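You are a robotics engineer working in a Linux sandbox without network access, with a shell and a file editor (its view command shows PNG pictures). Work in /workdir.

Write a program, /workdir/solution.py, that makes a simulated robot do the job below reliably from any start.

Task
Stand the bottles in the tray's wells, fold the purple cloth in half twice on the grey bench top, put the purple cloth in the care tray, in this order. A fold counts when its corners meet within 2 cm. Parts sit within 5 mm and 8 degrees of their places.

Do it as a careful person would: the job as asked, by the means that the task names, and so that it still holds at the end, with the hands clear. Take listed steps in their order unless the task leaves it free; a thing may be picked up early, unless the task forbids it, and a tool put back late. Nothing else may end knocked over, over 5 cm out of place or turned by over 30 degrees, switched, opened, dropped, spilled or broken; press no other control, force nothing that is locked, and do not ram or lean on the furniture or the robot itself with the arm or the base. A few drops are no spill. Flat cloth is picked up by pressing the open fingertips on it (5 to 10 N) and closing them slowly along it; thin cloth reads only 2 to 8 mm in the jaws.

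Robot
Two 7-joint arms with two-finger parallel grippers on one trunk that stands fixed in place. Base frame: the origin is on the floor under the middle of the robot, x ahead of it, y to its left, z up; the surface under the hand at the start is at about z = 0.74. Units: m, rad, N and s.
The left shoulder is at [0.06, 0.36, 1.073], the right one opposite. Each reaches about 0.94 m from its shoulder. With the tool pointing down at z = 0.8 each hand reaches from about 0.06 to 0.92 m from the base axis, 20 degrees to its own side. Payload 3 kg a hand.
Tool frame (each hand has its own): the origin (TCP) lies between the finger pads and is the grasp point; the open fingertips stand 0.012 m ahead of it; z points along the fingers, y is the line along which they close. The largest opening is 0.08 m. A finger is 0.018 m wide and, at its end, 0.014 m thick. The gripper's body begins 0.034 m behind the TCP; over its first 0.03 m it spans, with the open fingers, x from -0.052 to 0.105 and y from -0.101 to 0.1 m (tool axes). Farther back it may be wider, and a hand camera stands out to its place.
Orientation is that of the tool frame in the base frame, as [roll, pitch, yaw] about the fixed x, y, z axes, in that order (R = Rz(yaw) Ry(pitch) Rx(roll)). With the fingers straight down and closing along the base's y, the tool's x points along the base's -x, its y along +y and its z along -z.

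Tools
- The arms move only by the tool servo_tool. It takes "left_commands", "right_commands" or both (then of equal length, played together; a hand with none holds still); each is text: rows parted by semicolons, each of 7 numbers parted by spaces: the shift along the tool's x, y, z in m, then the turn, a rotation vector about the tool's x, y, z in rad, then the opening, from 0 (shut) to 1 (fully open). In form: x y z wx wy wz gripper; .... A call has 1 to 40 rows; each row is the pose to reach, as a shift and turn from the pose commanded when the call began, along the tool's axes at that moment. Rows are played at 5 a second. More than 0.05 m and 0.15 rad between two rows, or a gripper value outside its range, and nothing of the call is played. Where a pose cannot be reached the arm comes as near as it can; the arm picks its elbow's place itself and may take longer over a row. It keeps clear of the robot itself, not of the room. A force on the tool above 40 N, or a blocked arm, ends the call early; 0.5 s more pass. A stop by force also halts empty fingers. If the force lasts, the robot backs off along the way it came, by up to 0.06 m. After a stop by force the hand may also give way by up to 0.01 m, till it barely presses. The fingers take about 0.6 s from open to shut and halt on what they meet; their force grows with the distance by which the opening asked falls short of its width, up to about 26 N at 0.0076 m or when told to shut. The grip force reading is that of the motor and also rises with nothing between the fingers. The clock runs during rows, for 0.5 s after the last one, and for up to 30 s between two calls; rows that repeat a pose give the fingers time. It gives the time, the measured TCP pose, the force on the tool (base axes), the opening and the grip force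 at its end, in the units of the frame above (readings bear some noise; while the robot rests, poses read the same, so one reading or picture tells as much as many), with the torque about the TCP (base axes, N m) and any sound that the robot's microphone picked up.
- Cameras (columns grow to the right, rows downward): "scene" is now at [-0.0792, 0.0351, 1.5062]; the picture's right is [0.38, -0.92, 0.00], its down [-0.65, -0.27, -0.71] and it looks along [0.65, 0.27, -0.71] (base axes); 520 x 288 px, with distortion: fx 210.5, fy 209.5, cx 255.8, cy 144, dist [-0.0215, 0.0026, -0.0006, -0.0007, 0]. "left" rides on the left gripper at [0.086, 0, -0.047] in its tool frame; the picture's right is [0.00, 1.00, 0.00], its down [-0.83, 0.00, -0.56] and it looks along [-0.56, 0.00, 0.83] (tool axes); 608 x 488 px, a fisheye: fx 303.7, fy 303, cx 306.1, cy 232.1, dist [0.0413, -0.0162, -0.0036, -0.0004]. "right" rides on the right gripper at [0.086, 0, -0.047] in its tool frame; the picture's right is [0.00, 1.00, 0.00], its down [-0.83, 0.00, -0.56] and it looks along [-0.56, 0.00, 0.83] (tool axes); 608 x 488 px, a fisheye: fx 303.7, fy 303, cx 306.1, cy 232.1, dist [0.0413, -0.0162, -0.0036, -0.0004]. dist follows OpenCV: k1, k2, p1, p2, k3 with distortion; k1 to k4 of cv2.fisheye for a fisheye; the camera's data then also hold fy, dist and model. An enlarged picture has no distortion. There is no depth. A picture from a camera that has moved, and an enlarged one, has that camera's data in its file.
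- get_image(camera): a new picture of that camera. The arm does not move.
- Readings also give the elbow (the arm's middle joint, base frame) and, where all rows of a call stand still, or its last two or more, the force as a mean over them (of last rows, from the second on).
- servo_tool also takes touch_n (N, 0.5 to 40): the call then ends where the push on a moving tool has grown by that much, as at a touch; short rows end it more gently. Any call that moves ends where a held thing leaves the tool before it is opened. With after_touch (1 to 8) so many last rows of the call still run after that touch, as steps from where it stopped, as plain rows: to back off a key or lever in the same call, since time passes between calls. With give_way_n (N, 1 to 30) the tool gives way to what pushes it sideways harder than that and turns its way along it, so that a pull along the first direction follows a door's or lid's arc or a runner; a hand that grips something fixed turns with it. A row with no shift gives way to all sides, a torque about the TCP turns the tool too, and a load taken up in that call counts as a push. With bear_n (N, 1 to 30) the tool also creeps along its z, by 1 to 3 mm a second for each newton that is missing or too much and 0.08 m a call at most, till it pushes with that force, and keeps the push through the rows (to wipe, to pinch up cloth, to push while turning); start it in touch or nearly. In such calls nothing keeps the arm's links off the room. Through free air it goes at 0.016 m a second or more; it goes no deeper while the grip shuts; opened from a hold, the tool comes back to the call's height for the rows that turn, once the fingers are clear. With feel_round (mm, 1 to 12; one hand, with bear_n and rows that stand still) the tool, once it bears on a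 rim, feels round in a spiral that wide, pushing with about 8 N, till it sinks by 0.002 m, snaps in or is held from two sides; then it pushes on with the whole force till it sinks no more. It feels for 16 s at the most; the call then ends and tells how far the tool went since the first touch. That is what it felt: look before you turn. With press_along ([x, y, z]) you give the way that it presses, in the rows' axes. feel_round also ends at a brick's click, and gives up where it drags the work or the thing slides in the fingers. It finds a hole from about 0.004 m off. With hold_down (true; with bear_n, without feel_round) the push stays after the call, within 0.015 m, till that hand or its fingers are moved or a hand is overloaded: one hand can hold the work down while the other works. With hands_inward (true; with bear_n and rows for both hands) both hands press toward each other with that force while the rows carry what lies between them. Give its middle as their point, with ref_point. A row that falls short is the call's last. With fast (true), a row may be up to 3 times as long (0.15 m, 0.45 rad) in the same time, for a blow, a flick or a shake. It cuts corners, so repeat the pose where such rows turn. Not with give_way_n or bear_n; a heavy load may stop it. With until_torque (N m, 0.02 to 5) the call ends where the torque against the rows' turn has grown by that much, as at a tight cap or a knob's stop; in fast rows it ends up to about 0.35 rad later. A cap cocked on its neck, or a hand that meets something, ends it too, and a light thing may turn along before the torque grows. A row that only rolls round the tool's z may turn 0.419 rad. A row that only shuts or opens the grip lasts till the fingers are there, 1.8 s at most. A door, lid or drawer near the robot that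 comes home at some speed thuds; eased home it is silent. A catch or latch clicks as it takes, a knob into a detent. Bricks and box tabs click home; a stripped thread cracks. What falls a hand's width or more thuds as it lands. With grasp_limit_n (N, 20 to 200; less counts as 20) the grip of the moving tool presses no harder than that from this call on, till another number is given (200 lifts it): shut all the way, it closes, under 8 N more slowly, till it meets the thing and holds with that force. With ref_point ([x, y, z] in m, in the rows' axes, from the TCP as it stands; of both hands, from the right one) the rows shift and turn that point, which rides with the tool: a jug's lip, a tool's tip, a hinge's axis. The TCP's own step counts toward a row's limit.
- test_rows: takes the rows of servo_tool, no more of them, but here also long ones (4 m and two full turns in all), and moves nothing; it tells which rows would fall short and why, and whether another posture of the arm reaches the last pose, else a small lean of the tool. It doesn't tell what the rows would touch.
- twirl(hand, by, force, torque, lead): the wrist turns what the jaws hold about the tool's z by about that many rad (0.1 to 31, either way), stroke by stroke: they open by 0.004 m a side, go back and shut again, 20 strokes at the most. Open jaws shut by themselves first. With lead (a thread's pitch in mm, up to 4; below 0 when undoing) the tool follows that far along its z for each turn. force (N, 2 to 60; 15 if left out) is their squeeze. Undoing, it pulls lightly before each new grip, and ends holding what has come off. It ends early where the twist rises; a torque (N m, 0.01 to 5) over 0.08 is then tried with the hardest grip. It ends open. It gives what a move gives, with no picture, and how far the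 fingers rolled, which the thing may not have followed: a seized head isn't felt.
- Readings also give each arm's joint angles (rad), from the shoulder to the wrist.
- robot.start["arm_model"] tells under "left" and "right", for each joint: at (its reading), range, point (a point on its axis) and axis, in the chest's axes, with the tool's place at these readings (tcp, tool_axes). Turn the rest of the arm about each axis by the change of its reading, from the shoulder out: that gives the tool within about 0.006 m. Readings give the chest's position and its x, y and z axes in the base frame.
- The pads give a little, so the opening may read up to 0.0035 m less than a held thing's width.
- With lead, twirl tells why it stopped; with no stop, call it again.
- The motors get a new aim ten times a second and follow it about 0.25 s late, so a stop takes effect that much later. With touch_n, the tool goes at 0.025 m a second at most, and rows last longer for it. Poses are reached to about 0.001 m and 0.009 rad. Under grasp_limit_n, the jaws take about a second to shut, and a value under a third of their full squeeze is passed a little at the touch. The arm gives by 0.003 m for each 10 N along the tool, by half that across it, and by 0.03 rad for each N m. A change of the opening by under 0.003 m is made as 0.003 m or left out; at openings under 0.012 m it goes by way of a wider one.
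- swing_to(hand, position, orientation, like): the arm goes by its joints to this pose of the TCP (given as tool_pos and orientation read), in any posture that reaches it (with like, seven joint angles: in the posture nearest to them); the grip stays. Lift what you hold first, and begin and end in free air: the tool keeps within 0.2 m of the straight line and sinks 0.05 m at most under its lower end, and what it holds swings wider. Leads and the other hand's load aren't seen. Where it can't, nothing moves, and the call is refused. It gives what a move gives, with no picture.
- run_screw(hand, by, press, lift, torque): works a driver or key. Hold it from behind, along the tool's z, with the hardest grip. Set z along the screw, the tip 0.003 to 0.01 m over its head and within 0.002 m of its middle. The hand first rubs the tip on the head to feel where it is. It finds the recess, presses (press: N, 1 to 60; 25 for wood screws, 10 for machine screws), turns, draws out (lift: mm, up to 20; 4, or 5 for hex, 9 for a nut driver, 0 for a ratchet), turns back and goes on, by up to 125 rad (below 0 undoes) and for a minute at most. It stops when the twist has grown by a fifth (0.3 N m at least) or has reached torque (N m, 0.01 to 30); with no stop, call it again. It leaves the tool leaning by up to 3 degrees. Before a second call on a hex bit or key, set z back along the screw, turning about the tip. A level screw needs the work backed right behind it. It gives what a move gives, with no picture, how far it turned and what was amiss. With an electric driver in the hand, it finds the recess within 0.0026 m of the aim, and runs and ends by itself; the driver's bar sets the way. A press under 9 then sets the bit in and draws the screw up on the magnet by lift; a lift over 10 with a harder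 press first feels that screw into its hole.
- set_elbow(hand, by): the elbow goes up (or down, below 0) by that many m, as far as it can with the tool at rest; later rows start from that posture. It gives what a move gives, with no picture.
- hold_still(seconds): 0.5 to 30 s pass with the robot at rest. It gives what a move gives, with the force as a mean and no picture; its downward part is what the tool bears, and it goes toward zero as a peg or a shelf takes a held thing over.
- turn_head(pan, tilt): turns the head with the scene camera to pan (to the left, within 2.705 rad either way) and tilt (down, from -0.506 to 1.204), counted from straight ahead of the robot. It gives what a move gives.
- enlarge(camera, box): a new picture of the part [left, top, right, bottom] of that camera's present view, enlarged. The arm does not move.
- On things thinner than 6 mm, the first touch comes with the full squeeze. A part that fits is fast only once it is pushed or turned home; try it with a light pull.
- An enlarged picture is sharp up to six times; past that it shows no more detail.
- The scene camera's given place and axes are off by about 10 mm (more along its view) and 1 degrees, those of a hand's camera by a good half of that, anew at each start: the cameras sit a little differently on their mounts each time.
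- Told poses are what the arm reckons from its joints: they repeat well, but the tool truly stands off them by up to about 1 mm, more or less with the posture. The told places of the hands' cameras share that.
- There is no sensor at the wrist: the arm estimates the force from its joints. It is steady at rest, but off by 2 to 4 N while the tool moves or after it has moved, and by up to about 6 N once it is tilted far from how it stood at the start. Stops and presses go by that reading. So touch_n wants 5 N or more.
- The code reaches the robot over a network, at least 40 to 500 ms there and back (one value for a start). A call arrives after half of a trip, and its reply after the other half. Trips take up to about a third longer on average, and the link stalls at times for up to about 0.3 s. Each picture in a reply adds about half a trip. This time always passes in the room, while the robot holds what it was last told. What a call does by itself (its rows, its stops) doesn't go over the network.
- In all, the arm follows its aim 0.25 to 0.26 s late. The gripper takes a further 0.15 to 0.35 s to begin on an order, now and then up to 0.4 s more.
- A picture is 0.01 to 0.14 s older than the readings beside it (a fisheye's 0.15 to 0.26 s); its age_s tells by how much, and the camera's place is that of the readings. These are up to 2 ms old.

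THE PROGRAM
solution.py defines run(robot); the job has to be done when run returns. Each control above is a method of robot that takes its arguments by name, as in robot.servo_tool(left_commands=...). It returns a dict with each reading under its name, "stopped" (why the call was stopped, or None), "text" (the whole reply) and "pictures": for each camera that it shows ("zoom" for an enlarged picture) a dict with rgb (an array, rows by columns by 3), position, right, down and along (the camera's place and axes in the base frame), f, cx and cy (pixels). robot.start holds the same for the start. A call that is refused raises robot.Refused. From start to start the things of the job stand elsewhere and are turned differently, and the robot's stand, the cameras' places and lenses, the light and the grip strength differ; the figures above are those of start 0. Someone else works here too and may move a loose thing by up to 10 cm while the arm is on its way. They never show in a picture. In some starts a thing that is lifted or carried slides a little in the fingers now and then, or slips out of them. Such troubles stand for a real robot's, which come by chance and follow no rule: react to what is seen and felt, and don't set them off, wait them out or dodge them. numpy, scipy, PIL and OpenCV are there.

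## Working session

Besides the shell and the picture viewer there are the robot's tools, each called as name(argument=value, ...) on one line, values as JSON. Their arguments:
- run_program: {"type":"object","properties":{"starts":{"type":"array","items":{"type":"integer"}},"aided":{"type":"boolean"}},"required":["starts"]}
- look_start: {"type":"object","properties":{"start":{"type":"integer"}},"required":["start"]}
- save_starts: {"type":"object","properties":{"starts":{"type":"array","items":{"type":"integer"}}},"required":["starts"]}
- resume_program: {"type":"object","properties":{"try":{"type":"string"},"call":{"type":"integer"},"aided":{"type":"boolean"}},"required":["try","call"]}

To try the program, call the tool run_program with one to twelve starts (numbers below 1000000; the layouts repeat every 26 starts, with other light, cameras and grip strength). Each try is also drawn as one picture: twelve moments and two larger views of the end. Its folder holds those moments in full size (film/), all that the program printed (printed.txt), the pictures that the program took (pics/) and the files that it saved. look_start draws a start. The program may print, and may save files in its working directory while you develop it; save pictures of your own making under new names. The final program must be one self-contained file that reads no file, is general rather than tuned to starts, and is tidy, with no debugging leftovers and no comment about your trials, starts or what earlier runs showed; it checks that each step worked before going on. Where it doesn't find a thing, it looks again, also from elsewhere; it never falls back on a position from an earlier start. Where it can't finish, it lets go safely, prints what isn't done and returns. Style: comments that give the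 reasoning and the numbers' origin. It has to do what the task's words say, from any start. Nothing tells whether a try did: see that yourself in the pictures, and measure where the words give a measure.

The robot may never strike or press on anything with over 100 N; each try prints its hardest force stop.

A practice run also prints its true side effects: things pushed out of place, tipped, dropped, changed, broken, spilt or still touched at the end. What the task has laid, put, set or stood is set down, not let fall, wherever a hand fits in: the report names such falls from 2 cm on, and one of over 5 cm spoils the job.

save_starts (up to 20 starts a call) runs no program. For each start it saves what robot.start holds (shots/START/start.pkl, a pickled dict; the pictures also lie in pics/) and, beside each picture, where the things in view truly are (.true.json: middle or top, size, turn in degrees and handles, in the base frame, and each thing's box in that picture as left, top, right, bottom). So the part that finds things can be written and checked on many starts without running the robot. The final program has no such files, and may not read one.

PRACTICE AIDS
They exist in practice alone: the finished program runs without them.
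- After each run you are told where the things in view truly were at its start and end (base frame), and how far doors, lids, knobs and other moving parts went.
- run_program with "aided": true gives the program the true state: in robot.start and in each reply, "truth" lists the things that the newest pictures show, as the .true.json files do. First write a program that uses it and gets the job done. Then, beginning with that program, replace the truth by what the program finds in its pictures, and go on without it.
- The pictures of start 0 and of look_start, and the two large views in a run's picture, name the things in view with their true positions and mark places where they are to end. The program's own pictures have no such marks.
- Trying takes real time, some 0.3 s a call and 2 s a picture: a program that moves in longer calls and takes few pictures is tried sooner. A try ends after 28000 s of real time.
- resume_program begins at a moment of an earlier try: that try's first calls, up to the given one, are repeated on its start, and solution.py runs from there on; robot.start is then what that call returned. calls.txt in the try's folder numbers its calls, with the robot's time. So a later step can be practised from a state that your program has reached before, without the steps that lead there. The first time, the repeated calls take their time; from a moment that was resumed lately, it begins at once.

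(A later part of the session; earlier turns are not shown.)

View /workdir/tmp/left1.png

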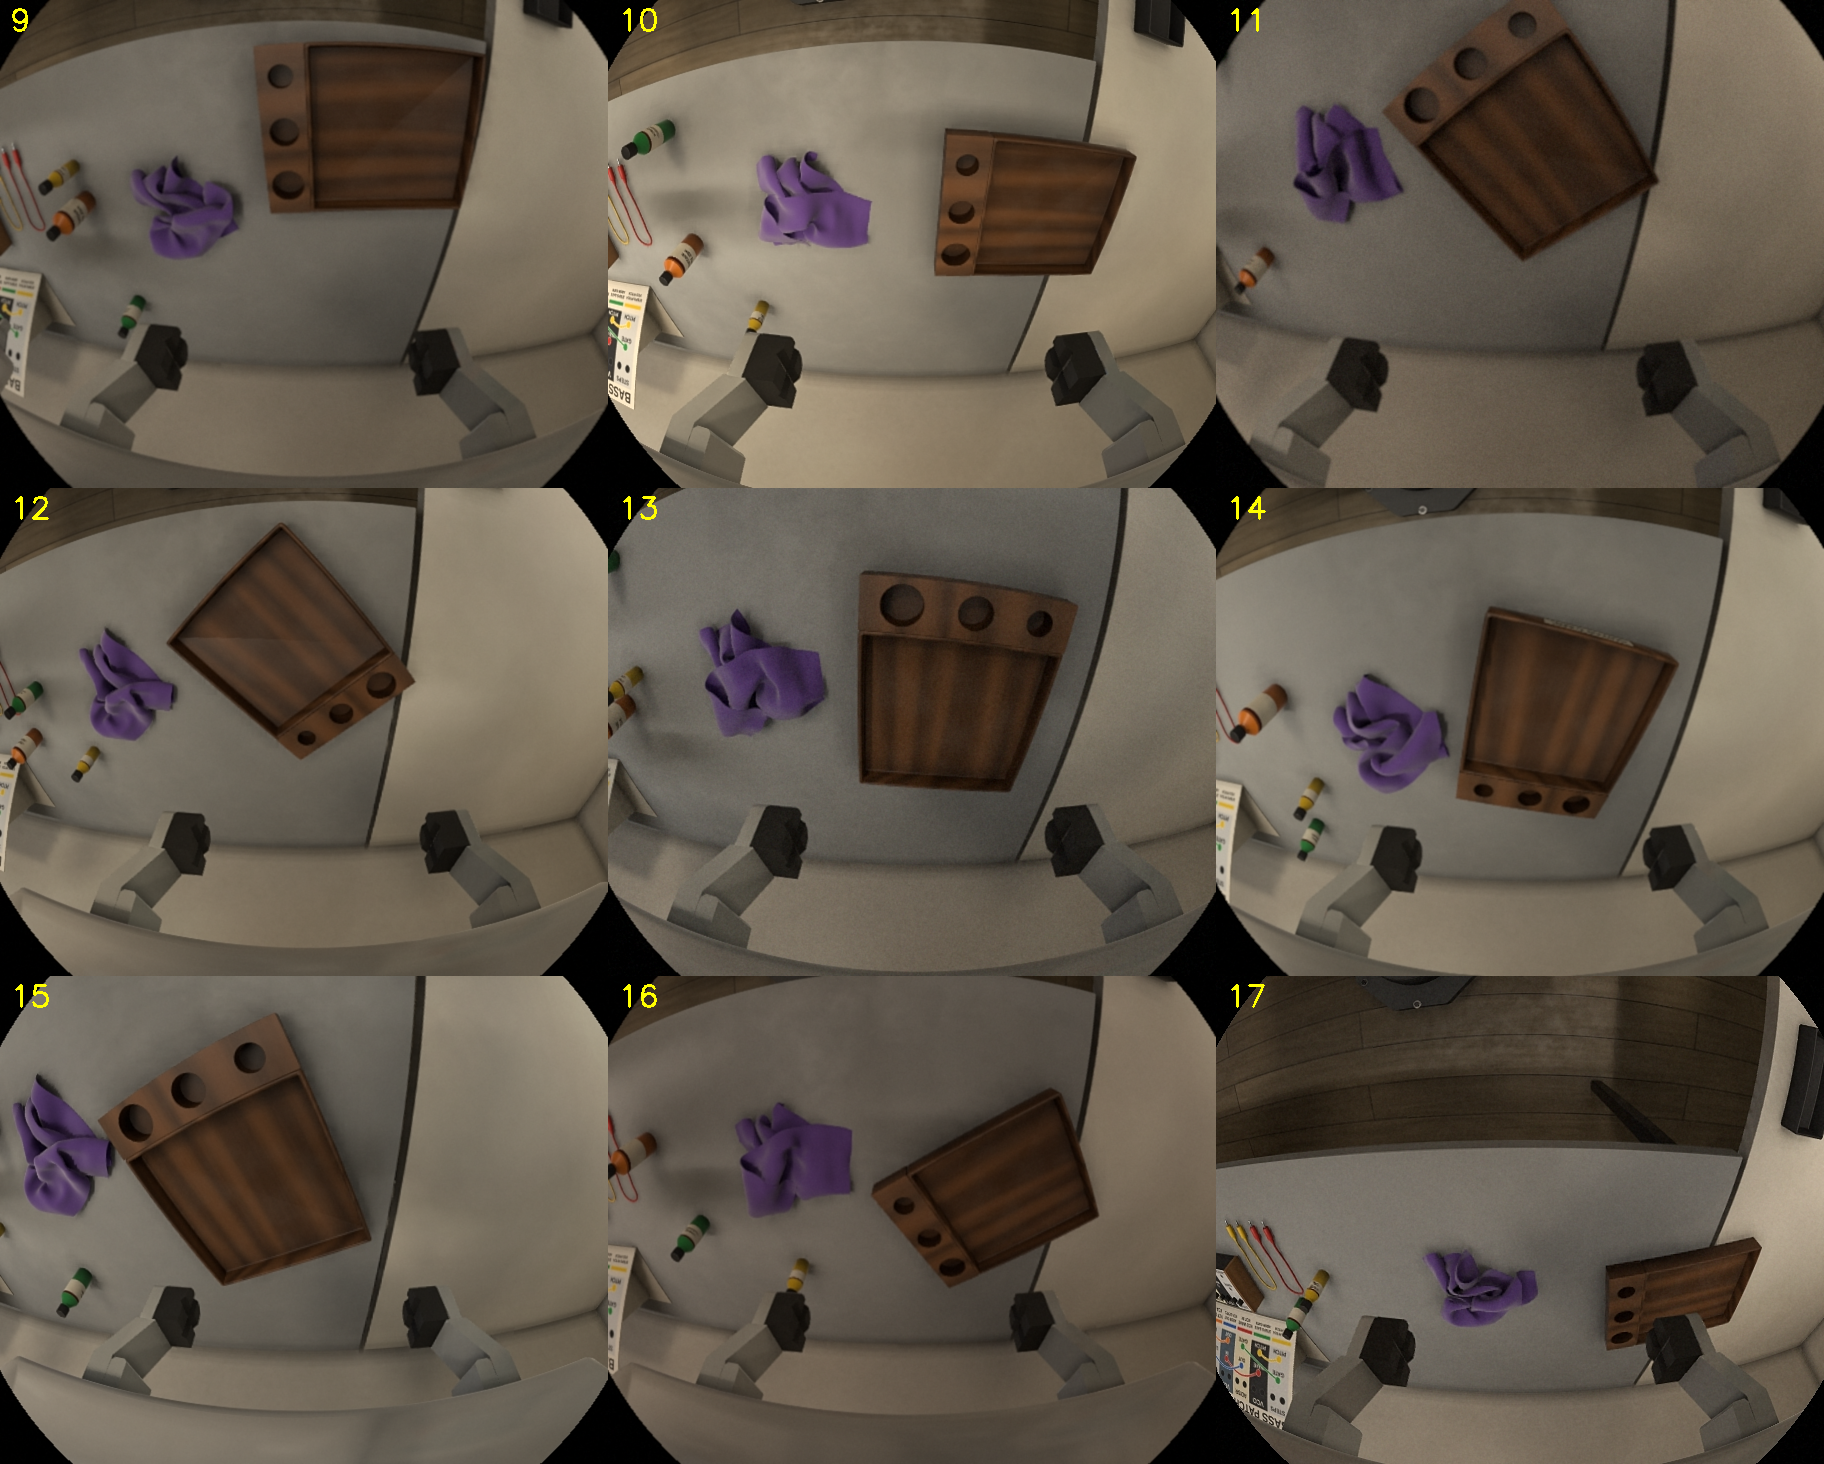

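View /workdir/tmp/scene1.png

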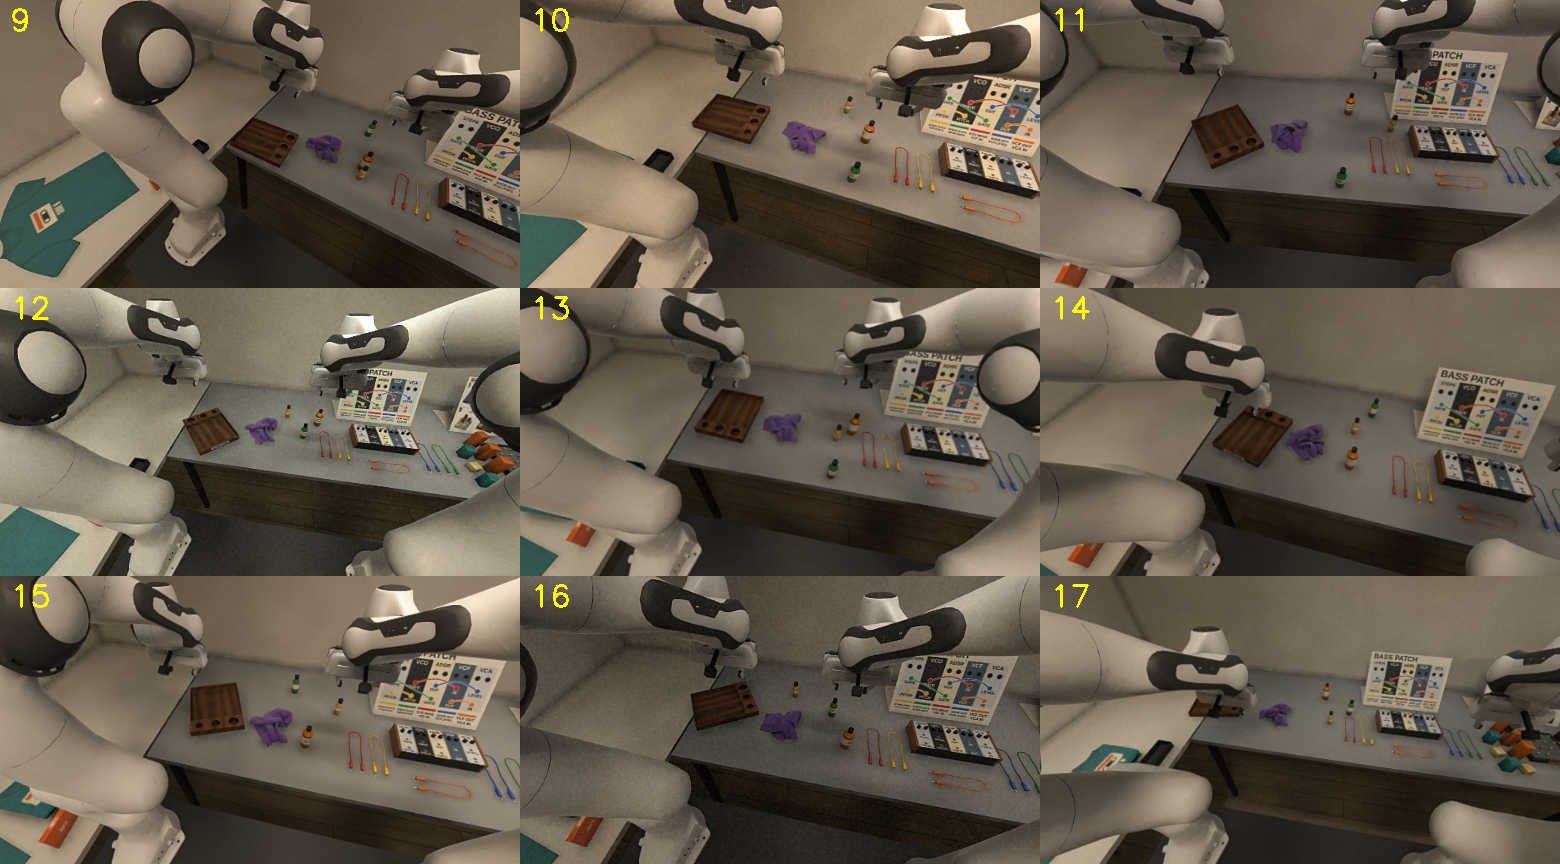

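```bash
cd /workdir; pip list 2>/dev/null | head -40; which gcc g++ cc; free -g; mkdir -p dev; cat > dev/lib0.py <<'E'
import time, pickle
import numpy as np, cv2
from scipy.spatial.transform import Rotation as Rot, Slerp
TABLE=0.74
def down(yaw=0.0):
    return Rot.from_euler('z',yaw).as_matrix()@np.diag([-1.,1.,-1.])
class Bot:
    def __init__(s,robot):
        s.r=robot; s.last=robot.start; s.truth={}
        s.cmd={}; s.grip={}
        s.note(robot.start)
        for h in ('left','right'):
            s.cmd[h]=s.pose(h); s.grip[h]=1.0 if s.last[h+'_width']>0.03 else 0.0
    def note(s,r):
        if 'left_tool_pos' in r: s.last=r
        for t in r.get('truth',[]) or []: s.truth[t['name']]=t
        return r
    def pose(s,h):
        return np.array(s.last[h+'_tool_pos']),Rot.from_euler('xyz',s.last[h+'_orientation']).as_matrix()
    def play(s,paths,**kw):
        n=max(len(v) for v in paths.values())
        for k in range(0,n,40):
            args={}
            for h,v in paths.items():
                v=(v+[v[-1]]*n)[:n][k:k+40]
                p0,R0=s.cmd[h]
                args[h+'_commands']='; '.join(' '.join('%.5f'%x for x in (*(R0.T@(p-p0)),*Rot.from_matrix(R0.T@R).as_rotvec(),g)) for p,R,g in v)
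                s.cmd[h]=v[-1][:2]; s.grip[h]=v[-1][2]
            t=time.time()
            r=s.note(s.r.servo_tool(**args,**kw))
            for h in paths:
                p,R=s.pose(h)
                e=p-s.cmd[h][0]; ea=Rot.from_matrix(s.cmd[h][1].T@R).magnitude()
                print(f"  t={r['clock']:.1f} {h} p={np.round(p,4)} err={np.round(e*1000,1)} {ea:.3f} F={r[h+'_force']} w={r[h+'_width']} gf={r[h+'_gripper_force']} stop={r['stopped']} pics={list(r.get('pictures',{}))} real={time.time()-t:.1f}")
                if r['stopped'] or 'bear_n' in kw or np.linalg.norm(e)>0.004: s.cmd[h]=(p,R if ea>0.03 else s.cmd[h][1])
            if r['stopped']: print(r['text']); break
        return r
    def line(s,h,p=None,R=None,g=None,step=0.04,n=None,frm=None):
        p0,R0=frm[:2] if frm else s.cmd[h]
        g0=frm[2] if frm else s.grip[h]
        p=p0 if p is None else np.array(p,float); R=R0 if R is None else R; g=g0 if g is None else g
        w=Rot.from_matrix(R0.T@R).as_rotvec()
        if n is None: n=max(1,int(np.ceil(max(np.linalg.norm(p-p0)/step,np.linalg.norm(w)/0.14))))
        return [(p0+(p-p0)*k/n,R0@Rot.from_rotvec(w*k/n).as_matrix(),g) for k in range(1,n+1)]
    def go(s,h,p=None,R=None,g=None,step=0.04,**kw):
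        return s.play({h:s.line(h,p,R,g,step)},**kw)
    def go2(s,L,Rr,step=0.04,**kw):
        n=max(len(s.line('left',*L,step=step)),len(s.line('right',*Rr,step=step)))
        return s.play({'left':s.line('left',*L,n=n),'right':s.line('right',*Rr,n=n)},**kw)
    def pic(s,c):
        r=s.note(s.r.get_image(camera=c)); return r['pictures'][c]
    def zoom(s,c,box):
        r=s.note(s.r.enlarge(camera=c,box=[int(b) for b in box])); return r['pictures']['zoom']
def project(cam,P):
    d=np.asarray(P,float)-cam['position']
    x,y,z=d@cam['right'],d@cam['down'],d@cam['along']
    k=cam.get('dist'); fy=cam.get('fy',cam['f'])
    if cam.get('model')=='fisheye':
        r=np.hypot(x,y)+1e-12; t=np.arctan2(r,z); td=t*(1+k[0]*t**2+k[1]*t**4+k[2]*t**6+k[3]*t**8)
        u,v=x/r*td,y/r*td
    else:
        u,v=x/z,y/z
        if k is not None and len(k):
            r2=u*u+v*v; m=1+k[0]*r2+k[1]*r2**2+k[4]*r2**3
            u,v=u*m+2*k[2]*u*v+k[3]*(r2+2*u*u),v*m+k[2]*(r2+2*v*v)+2*k[3]*u*v
    return np.stack([cam['cx']+cam['f']*u,cam['cy']+fy*v],-1)
def box_of(cam,c,half):
    P=np.array([[c[0]+a*half,c[1]+b*half,c[2]] for a in(-1,1) for b in(-1,1)])
    uv=project(cam,P); h,w=cam['rgb'].shape[:2]
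    return [max(0,uv[:,0].min()),max(0,uv[:,1].min()),min(w,uv[:,0].max()),min(h,uv[:,1].max())]
E
cat > dev/e1.py <<'E'
def run(robot):
    b=Bot(robot)
    print(robot.start.keys())
    cl=b.truth['purple cloth']; print(cl)
    c=np.array(cl['centre'])
    b.go2(([c[0]-0.08,c[1],1.0],down(0)),([0.45,-0.35,1.05],down(0)))
    p=b.pic('left'); z=b.zoom('left',box_of(p,c,0.13))
    print({k:(v if k!='rgb' else v.shape) for k,v in z.items()})
    z=b.zoom('left',box_of(p,c+[-0.08,-0.05,0],0.05))
    print({k:(v if k!='rgb' else v.shape) for k,v in z.items()})
    k=np.array(cl['own_corners'][1]); d=(c-k)[:2]; d/=np.linalg.norm(d)
    g=k[:2]+0.02*d
    b.go('left',[*g,0.80],down(0),0.5)
    b.pic('left')
    b.go('left',[*g,0.745],touch_n=6)
    b.play({'left':[(*b.cmd['left'],0.5)]*3+[(*b.cmd['left'],x) for x in np.linspace(0.5,0,10)]+[(*b.cmd['left'],0)]*3},bear_n=7)
    print(b.last['text'])
    b.pic('left')
    b.go('left',[*g,0.85])
    b.pic('left')
    b.go('left',[0.55,0.12,1.25])
    robot.hold_still(seconds=2)
    b.pic('left'); p=b.pic('scene'); print(b.truth['purple cloth'])
    uv=project(p,[0.55,0.12,1.03]); b.zoom('scene',[uv[0]-80,max(0,uv[1]-80),uv[0]+80,uv[1]+80])
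    b.pic('right')
E
cat dev/lib0.py dev/e1.py > solution.py
```

```text
               total        used        free      shared  buff/cache   available
Mem:               3           0           3           0           0           3
Swap:              0           0           0which: no gcc in (/usr/local/sbin:/usr/local/bin:/usr/sbin:/usr/bin:/sbin:/bin)
which: no g++ in (/usr/local/sbin:/usr/local/bin:/usr/sbin:/usr/bin:/sbin:/bin)
which: no cc in (/usr/local/sbin:/usr/local/bin:/usr/sbin:/usr/bin:/sbin:/bin)
```

run_program(starts=[4], aided=true)

```text
start 4: the program ran to its end; ended at 20 s after 17 calls; force stops 0; side effects: gc cloth is still touched; picture: runs/004_start4/film.png
truly, at the start (base frame, m): care tray middle [0.582, 0.48, 0.755], turned 46.0 degrees; polish bottle middle [0.729, -0.015, 0.795], turned -20.0 degrees; cleaner bottle middle [0.568, -0.065, 0.789], turned -22.0 degrees; oil bottle middle [0.543, 0.0, 0.783], turned -48.0 degrees; purple cloth middle [0.604, 0.191, 0.754], its own corners [[0.493, 0.191, 0.741], [0.535, 0.116, 0.741], [0.644, 0.181, 0.743], [0.65, 0.269, 0.741]], 27% lying open; grey bench top top [0.699, -0.367, 0.74], turned -90.0 degrees; tray top [0.602, 0.461, 0.745], turned 46.0 degrees; red plug middle [0.481, -0.125, 0.746], turned -90.0 degrees; red lead middle [0.581, -0.145, 0.743]; red plug middle [0.481, -0.165, 0.746], turned -90.0 degrees; yellow plug middle [0.481, -0.21, 0.746], turned -90.0 degrees; yellow lead middle [0.58, -0.23, 0.743]; yellow plug middle [0.481, -0.25, 0.746], turned -90.0 degrees; orange plug middle [0.48, -0.36, 0.746], turned -180.0 degrees; orange plug middle [0.44, -0.36, 0.746], turned -180.0 degrees
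truly, at the end (base frame, m): care tray middle [0.582, 0.48, 0.755], turned 46.0 degrees; polish bottle middle [0.729, -0.015, 0.795], turned -20.0 degrees; cleaner bottle middle [0.568, -0.065, 0.789], turned -22.0 degrees; oil bottle middle [0.543, 0.0, 0.783], turned -48.0 degrees; purple cloth middle [0.572, 0.118, 1.079], its own corners [[0.59, 0.164, 1.056], [0.548, 0.112, 1.258], [0.545, 0.092, 1.01], [0.53, 0.104, 0.892]], 11% lying open; tray top [0.602, 0.461, 0.745], turned 46.0 degrees; orange plug middle [0.44, -0.36, 0.746], turned -180.0 degrees; orange plug middle [0.48, -0.36, 0.746], turned -180.0 degrees; yellow plug middle [0.481, -0.25, 0.746], turned -90.0 degrees; orange lead middle [0.46, -0.46, 0.743]; yellow plug middle [0.481, -0.21, 0.746], turned -90.0 degrees; modular synthesizer middle [0.62, -0.435, 0.772], turned -90.0 degrees; yellow lead middle [0.58, -0.23, 0.743]; red plug middle [0.481, -0.165, 0.746], turned -90.0 degrees; red plug middle [0.481, -0.125, 0.746], turned -90.0 degrees; red lead middle [0.581, -0.145, 0.743]
orientation: [-3.141, 0.003, 3.14]
left_force: [0.8, 0.2, 2.6]
left_mean force: [1.69, -0.21, 6.94]
left_ft_torque: [0.07, -0.03, 0.17]
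left_width: 0.0037
left_gripper_force: 0.1
left_joint angles: [0.178, 0.593, 0.222, 2.201, -0.344, 0.375, 0.682]
left_elbow: [0.2961, 0.2989, 1.2899]
right_tool_pos: [0.4499, -0.3502, 1.0496]
right_orientation: [3.141, 0.0, -3.14]
right_force: [-1.0, -0.7, 1.9]
right_mean force: [-1.28, -0.59, 1.98]
right_ft_torque: [0.23, -0.22, 0.13]
right_width: 0.0799
right_gripper_force: 0.1
right_joint angles: [0.239, -0.469, -0.204, 2.595, -0.11, 1.009, 0.113]
right_elbow: [-0.0052, -0.393, 1.3911]
left joints allow a turn about the tool's z of: [4.887, -2.269]
chest position: [-0.0001, 0.0001, 1.0729]
chest axes: [[1.0, 0.0, 0.0001], [0.0, 1.0, 0.0], [-0.0001, 0.0, 1.0]]
head pan, tilt: [0.407, 0.831]
stopped in row 12 (left hand): the held thing left the tool; the commanded pose is now the measured one
clock: 12.2
left_tool_pos: [0.5488, 0.1301, 0.7552]
left_orientation: [-3.141, 0.003, 3.14]
left_force: [0.8, 0.2, 2.6]
left_mean force: [1.69, -0.21, 6.94]
left_ft_torque: [0.07, -0.03, 0.17]
left_width: 0.0037
left_gripper_force: 0.1
left_joint angles: [0.178, 0.593, 0.222, 2.201, -0.344, 0.375, 0.682]
left_elbow: [0.2961, 0.2989, 1.2899]
right_tool_pos: [0.4499, -0.3502, 1.0496]
right_orientation: [3.141, 0.0, -3.14]
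right_force: [-1.0, -0.7, 1.9]
right_mean force: [-1.28, -0.59, 1.98]
right_ft_torque: [0.23, -0.22, 0.13]
right_width: 0.0799
right_gripper_force: 0.1
right_joint angles: [0.239, -0.469, -0.204, 2.595, -0.11, 1.009, 0.113]
right_elbow: [-0.0052, -0.393, 1.3911]
left joints allow a turn about the tool's z of: [4.887, -2.269]
chest position: [-0.0001, 0.0001, 1.0729]
chest axes: [[1.0, 0.0, 0.0001], [0.0, 1.0, 0.0], [-0.0001, 0.0, 1.0]]
head pan, tilt: [0.407, 0.831]
stopped in row 12 (left hand): the held thing left the tool; the commanded pose is now the measured one
  t=13.5 left p=[0.5482 0.1315 0.8491] err=[-0.3  0.8 -0.9] 0.003 F=[-0.1, -0.1, -0.2] w=0.002 gf=38.2 stop=None pics=[] real=2.8
  t=16.5 left p=[0.5487 0.1207 1.2494] err=[-1.3  0.7 -0.6] 0.003 F=[1.6, -0.3, 1.7] w=0.002 gf=37.7 stop=None pics=[] real=5.2
{'name': 'purple cloth', 'centre': [0.57, 0.119, 1.079], 'corners': [[0.53, 0.087, 0.918], [0.613, 0.065, 1.014], [0.614, 0.14, 0.974], [0.563, 0.176, 0.943]], 'top_z': 1.267, 'own_corners': [[0.59, 0.164, 1.056], [0.548, 0.112, 1.258], [0.541, 0.094, 1.01], [0.526, 0.11, 0.892]], 'lies_open': 0.11}
```

```bash
cd /workdir; ls runs/004_start4 runs/004_start4/pics; cat runs/004_start4/calls.txt | cut -c1-200; grep -v '^\(left\|right\|chest\|head\)' runs/004_start4/printed.txt | cut -c1-600 | head -30
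```

```text
runs/004_start4:
calls.txt
film
film.png
pics
printed.txt
solution.py

runs/004_start4/pics:
000_left.json
000_left.png
000_right.json
000_right.png
000_scene.json
000_scene.png
002_left.json
002_left.png
003_zoom.json
003_zoom.png
004_zoom.json
004_zoom.png
006_left.json
006_left.png
010_left.json
010_left.png
013_left.json
013_left.png
017_left.json
017_left.png
018_scene.json
018_scene.png
019_zoom.json
019_zoom.png
020_right.json
020_right.png
1 2.4 s servo_tool
2 2.5 s get_image
3 2.6 s enlarge
4 2.7 s enlarge
5 4.8 s servo_tool
6 4.8 s get_image
7 7.7 s servo_tool
8 12.2 s servo_tool
9 12.3 s get_image
10 13.5 s servo_tool
11 13.6 s get_image
12 16.5 s servo_tool
13 19.1 s hold_still
14 19.2 s get_image
15 19.3 s get_image
16 19.4 s enlarge
17 19.6 s get_image
dict_keys(['stopped', 'text', 'clock', 'left_tool_pos', 'left_orientation', 'left_force', 'left_ft_torque', 'left_width', 'left_gripper_force', 'left_joint angles', 'left_elbow', 'right_tool_pos', 'right_orientation', 'right_force', 'right_ft_torque', 'right_width', 'right_gripper_force', 'right_joint angles', 'right_elbow', 'chest position', 'chest axes', 'head pan, tilt', 'truth', 'pictures', 'arm_model'])
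{'name': 'purple cloth', 'centre': [0.604, 0.191, 0.754], 'corners': [[0.493, 0.191, 0.741], [0.535, 0.116, 0.741], [0.707, 0.174, 0.747], [0.601, 0.291, 0.751]], 'top_z': 0.785, 'own_corners': [[0.493, 0.191, 0.741], [0.535, 0.116, 0.741], [0.644, 0.181, 0.743], [0.65, 0.269, 0.741]], 'lies_open': 0.27}
  t=2.4 left p=[0.5241 0.1902 1.0006] err=[ 0.1 -0.8  0.6] 0.002 F=[1.7, 1.0, 0.0] w=0.0799 gf=0.0 stop=None pics=[] real=1.2
  t=2.4 right p=[ 0.4495 -0.3507  1.0495] err=[-0.5 -0.7 -0.5] 0.004 F=[0.8, -1.3, 1.9] w=0.0799 gf=0.1 stop=None pics=[] real=1.2
{'position': array([0.4354, 0.1905, 1.0464]), 'right': array([0.e+00, 1.e+00, 1.e-04]), 'down': array([ 8.269e-01, -1.000e-04,  5.623e-01]), 'along': array([ 0.5623, -0.    , -0.8269]), 'f': 616.9, 'cx': 304.1, 'cy': 395.3, 'age_s': 0.228, 'rgb': (608, 608, 3)}
{'position': array([0.4355, 0.1903, 1.0465]), 'right': array([-3.e-04,  1.e+00, -2.e-04]), 'down': array([8.270e-01, 4.000e-04, 5.622e-01]), 'along': array([ 0.5622, -0.    , -0.827 ]), 'f': 1593.5, 'cx': 608.5, 'cy': 845.3, 'age_s': 0.224, 'rgb': (608, 608, 3)}
  t=4.8 left p=[0.5482 0.1298 0.8013] err=[-0.3 -0.9  1.3] 0.002 F=[-0.1, -2.5, 2.7] w=0.0401 gf=0.1 stop=None pics=[] real=0.9
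  t=7.7 left p=[0.5494 0.1306 0.7552] err=[ 0.9 -0.1 10.2] 0.003 F=[2.0, -1.8, 1.5] w=0.0401 gf=0.1 stop=stopped in row 2 (left hand): the force on the tool changed by as much as was asked; the commanded pose now lies on the row's line, as far along as the tool got pics=[] real=4.5
clock: 7.7
stopped in row 2 (left hand): the force on the tool changed by as much as was asked; the commanded pose now lies on the row's line, as far along as the tool got
  t=12.2 left p=[0.5488 0.1301 0.7552] err=[-0.6 -0.5  0. ] 0.003 F=[0.8, 0.2, 2.6] w=0.0037 gf=0.1 stop=stopped in row 12 (left hand): the held thing left the tool; the commanded pose is now the measured one pics=[] real=8.2
clock: 12.2
stopped in row 12 (left hand): the held thing left the tool; the commanded pose is now the measured one
clock: 12.2
stopped in row 12 (left hand): the held thing left the tool; the commanded pose is now the measured one
  t=13.5 left p=[0.5482 0.1315 0.8491] err=[-0.3  0.8 -0.9] 0.003 F=[-0.1, -0.1, -0.2] w=0.002 gf=38.2 stop=None pics=[] real=2.8
  t=16.5 left p=[0.5487 0.1207 1.2494] err=[-1.3  0.7 -0.6] 0.003 F=[1.6, -0.3, 1.7] w=0.002 gf=37.7 stop=None pics=[] real=5.2
{'name': 'purple cloth', 'centre': [0.57, 0.119, 1.079], 'corners': [[0.53, 0.087, 0.918], [0.613, 0.065, 1.014], [0.614, 0.14, 0.974], [0.563, 0.176, 0.943]], 'top_z': 1.267, 'own_corners': [[0.59, 0.164, 1.056], [0.548, 0.112, 1.258], [0.541, 0.094, 1.01], [0.526, 0.11, 0.892]], 'lies_open': 0.11}
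```

View /workdir/runs/004_start4/film.png

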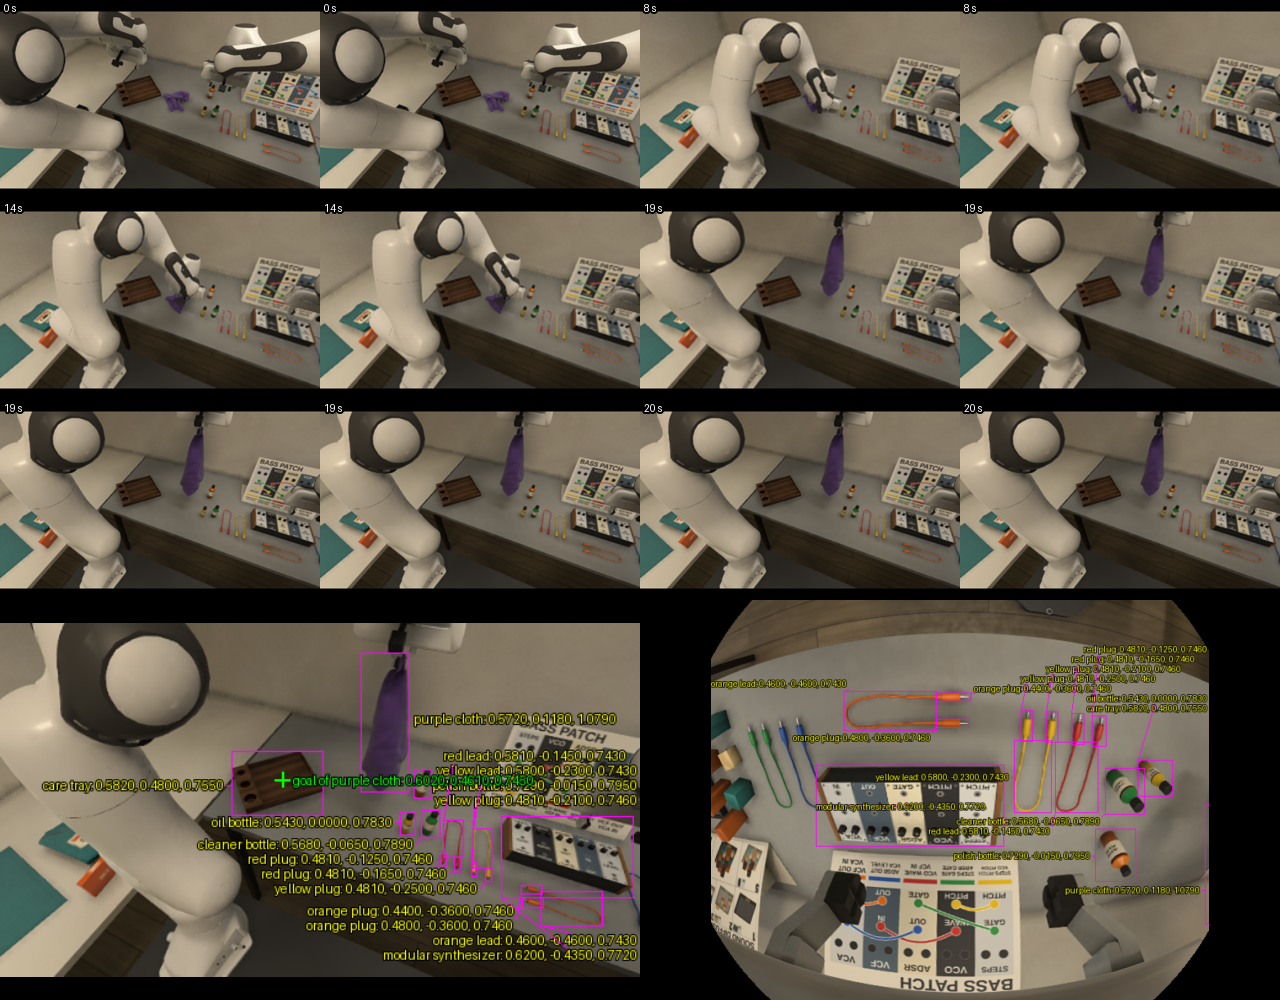

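```bash
cd /workdir; cat > dev/mont.py <<'E'
import sys,cv2,numpy as np,os
def mont(files,out,cols=3,size=500):
    ims=[]
    for f in files:
        im=cv2.imread(f) if isinstance(f,str) else f
        s=size/max(im.shape[:2]); im=cv2.resize(im,None,fx=s,fy=s,interpolation=cv2.INTER_AREA)
        c=np.zeros((size,size,3),np.uint8); c[:im.shape[0],:im.shape[1]]=im[:size,:size]
        if isinstance(f,str): cv2.putText(c,f.split('/')[-3][:12]+' '+os.path.basename(f)[:-4] if f.count('/')>=2 else f,(5,18),0,0.5,(0,255,255),1)
        ims.append((c,im.shape[0]))
    while len(ims)%cols: ims.append((np.zeros((size,size,3),np.uint8),1))
    rows=[]
    for i in range(0,len(ims),cols):
        h=min(size,max(x[1] for x in ims[i:i+cols])); rows.append(np.hstack([x[0][:h] for x in ims[i:i+cols]]))
    cv2.imwrite(out,np.vstack(rows))
if __name__=='__main__':
    mont(sys.argv[3:],'/workdir/tmp/m.png',int(sys.argv[1]),int(sys.argv[2]))
E
python3 dev/mont.py 3 560 runs/004_start4/pics/{003_zoom,004_zoom,006_left,010_left,013_left,019_zoom}.png
```

```text
(no output)
```

View /workdir/tmp/m.png

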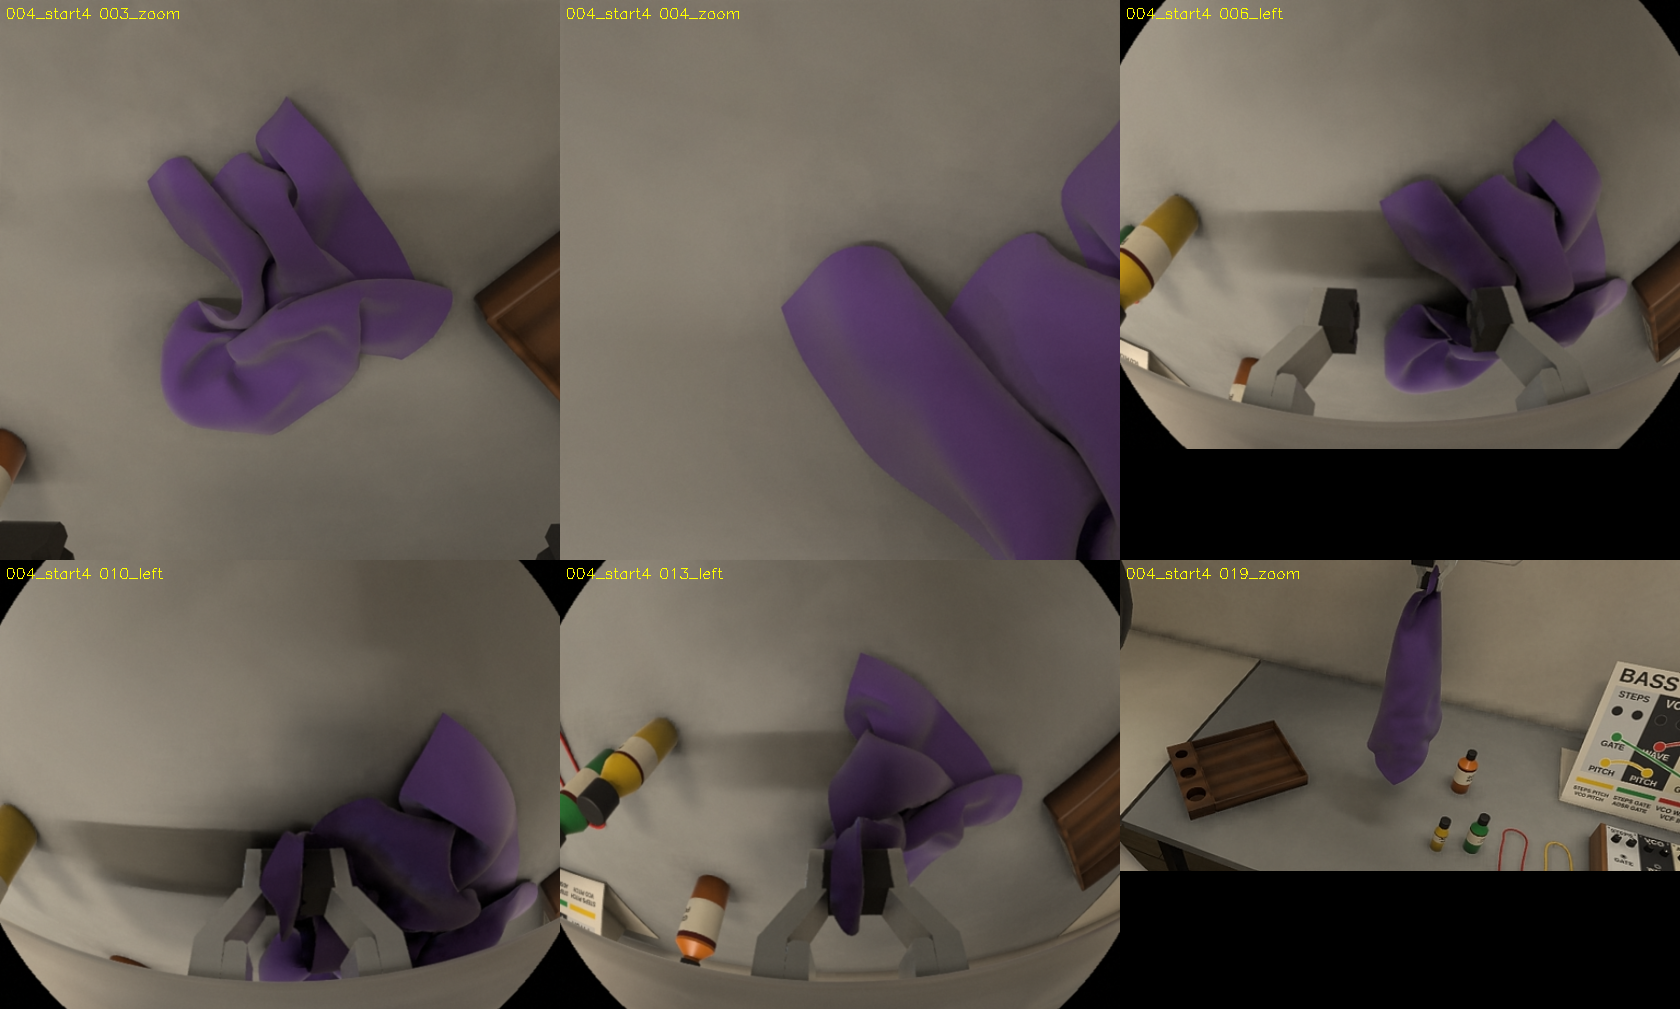

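```bash
cd /workdir; sed -i "s/            if r\['stopped'\]: print(r\['text'\]); break/            if r['stopped']: break/" dev/lib0.py; cat >> dev/lib0.py <<'E'
def tool(yaw=0.0,lean=0.0):
    # lean>0: fingers point ahead (away from the camera's side)
    return Rot.from_euler('z',yaw).as_matrix()@Rot.from_euler('y',-lean).as_matrix()@np.diag([-1.,1.,-1.])
def view_pose(target,dist,yaw,lean,off=0.2):
    R=tool(yaw,lean); a=0.597-off
    d=R@np.array([-np.sin(a),0,np.cos(a)])
    return np.array(target)-dist*d-R@np.array([0.086,0,-0.047]),R
E
cat > dev/e2.py <<'E'
def run(robot):
    b=Bot(robot)
    for c in ('left','right','scene'): b.pic(c)
    pickle.dump(b.truth,open('truth.pkl','wb'))
    t=b.truth['care tray']; c=np.array(t['centre'])
    b.go('right',[0.45,-0.3,1.05],down(0))
    for yaw,lean,dist in [(0,-0.35,0.33),(1.2,0,0.33),(-1.2,-0.2,0.3),(0,0.3,0.36)]:
        b.go('left',*view_pose(c,dist,yaw,lean))
        p=b.pic('left'); b.zoom('left',box_of(p,c,0.16))
    b.go('left',[0.45,0.5,1.1],down(0))
    for yaw,lean,dist in [(1.0,0.3,0.45),(0.3,0.0,0.5)]:
        b.go('right',*view_pose(c,dist,yaw,lean))
        p=b.pic('right'); b.zoom('right',box_of(p,c,0.16))
    for n in ('polish bottle','cleaner bottle','oil bottle'):
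        c=np.array(b.truth[n]['centre'])
        b.go('right',*view_pose(c,0.25,0,0.5))
        p=b.pic('right'); uv=project(p,c); b.zoom('right',[uv[0]-80,uv[1]-80,uv[0]+80,uv[1]+80])
    print(robot.test_rows(right_commands='-0.6 0 0 0 0 0 1')['text'])
    print({k:v for k,v in robot.test_rows(right_commands='-0.6 0 0 0 0 0 1').items()})
    print({k:v for k,v in robot.test_rows(right_commands='0.01 0 0 0 0 0 1').items()})
E
cat dev/lib0.py dev/e2.py > solution.py
```

```text
(no output)
```

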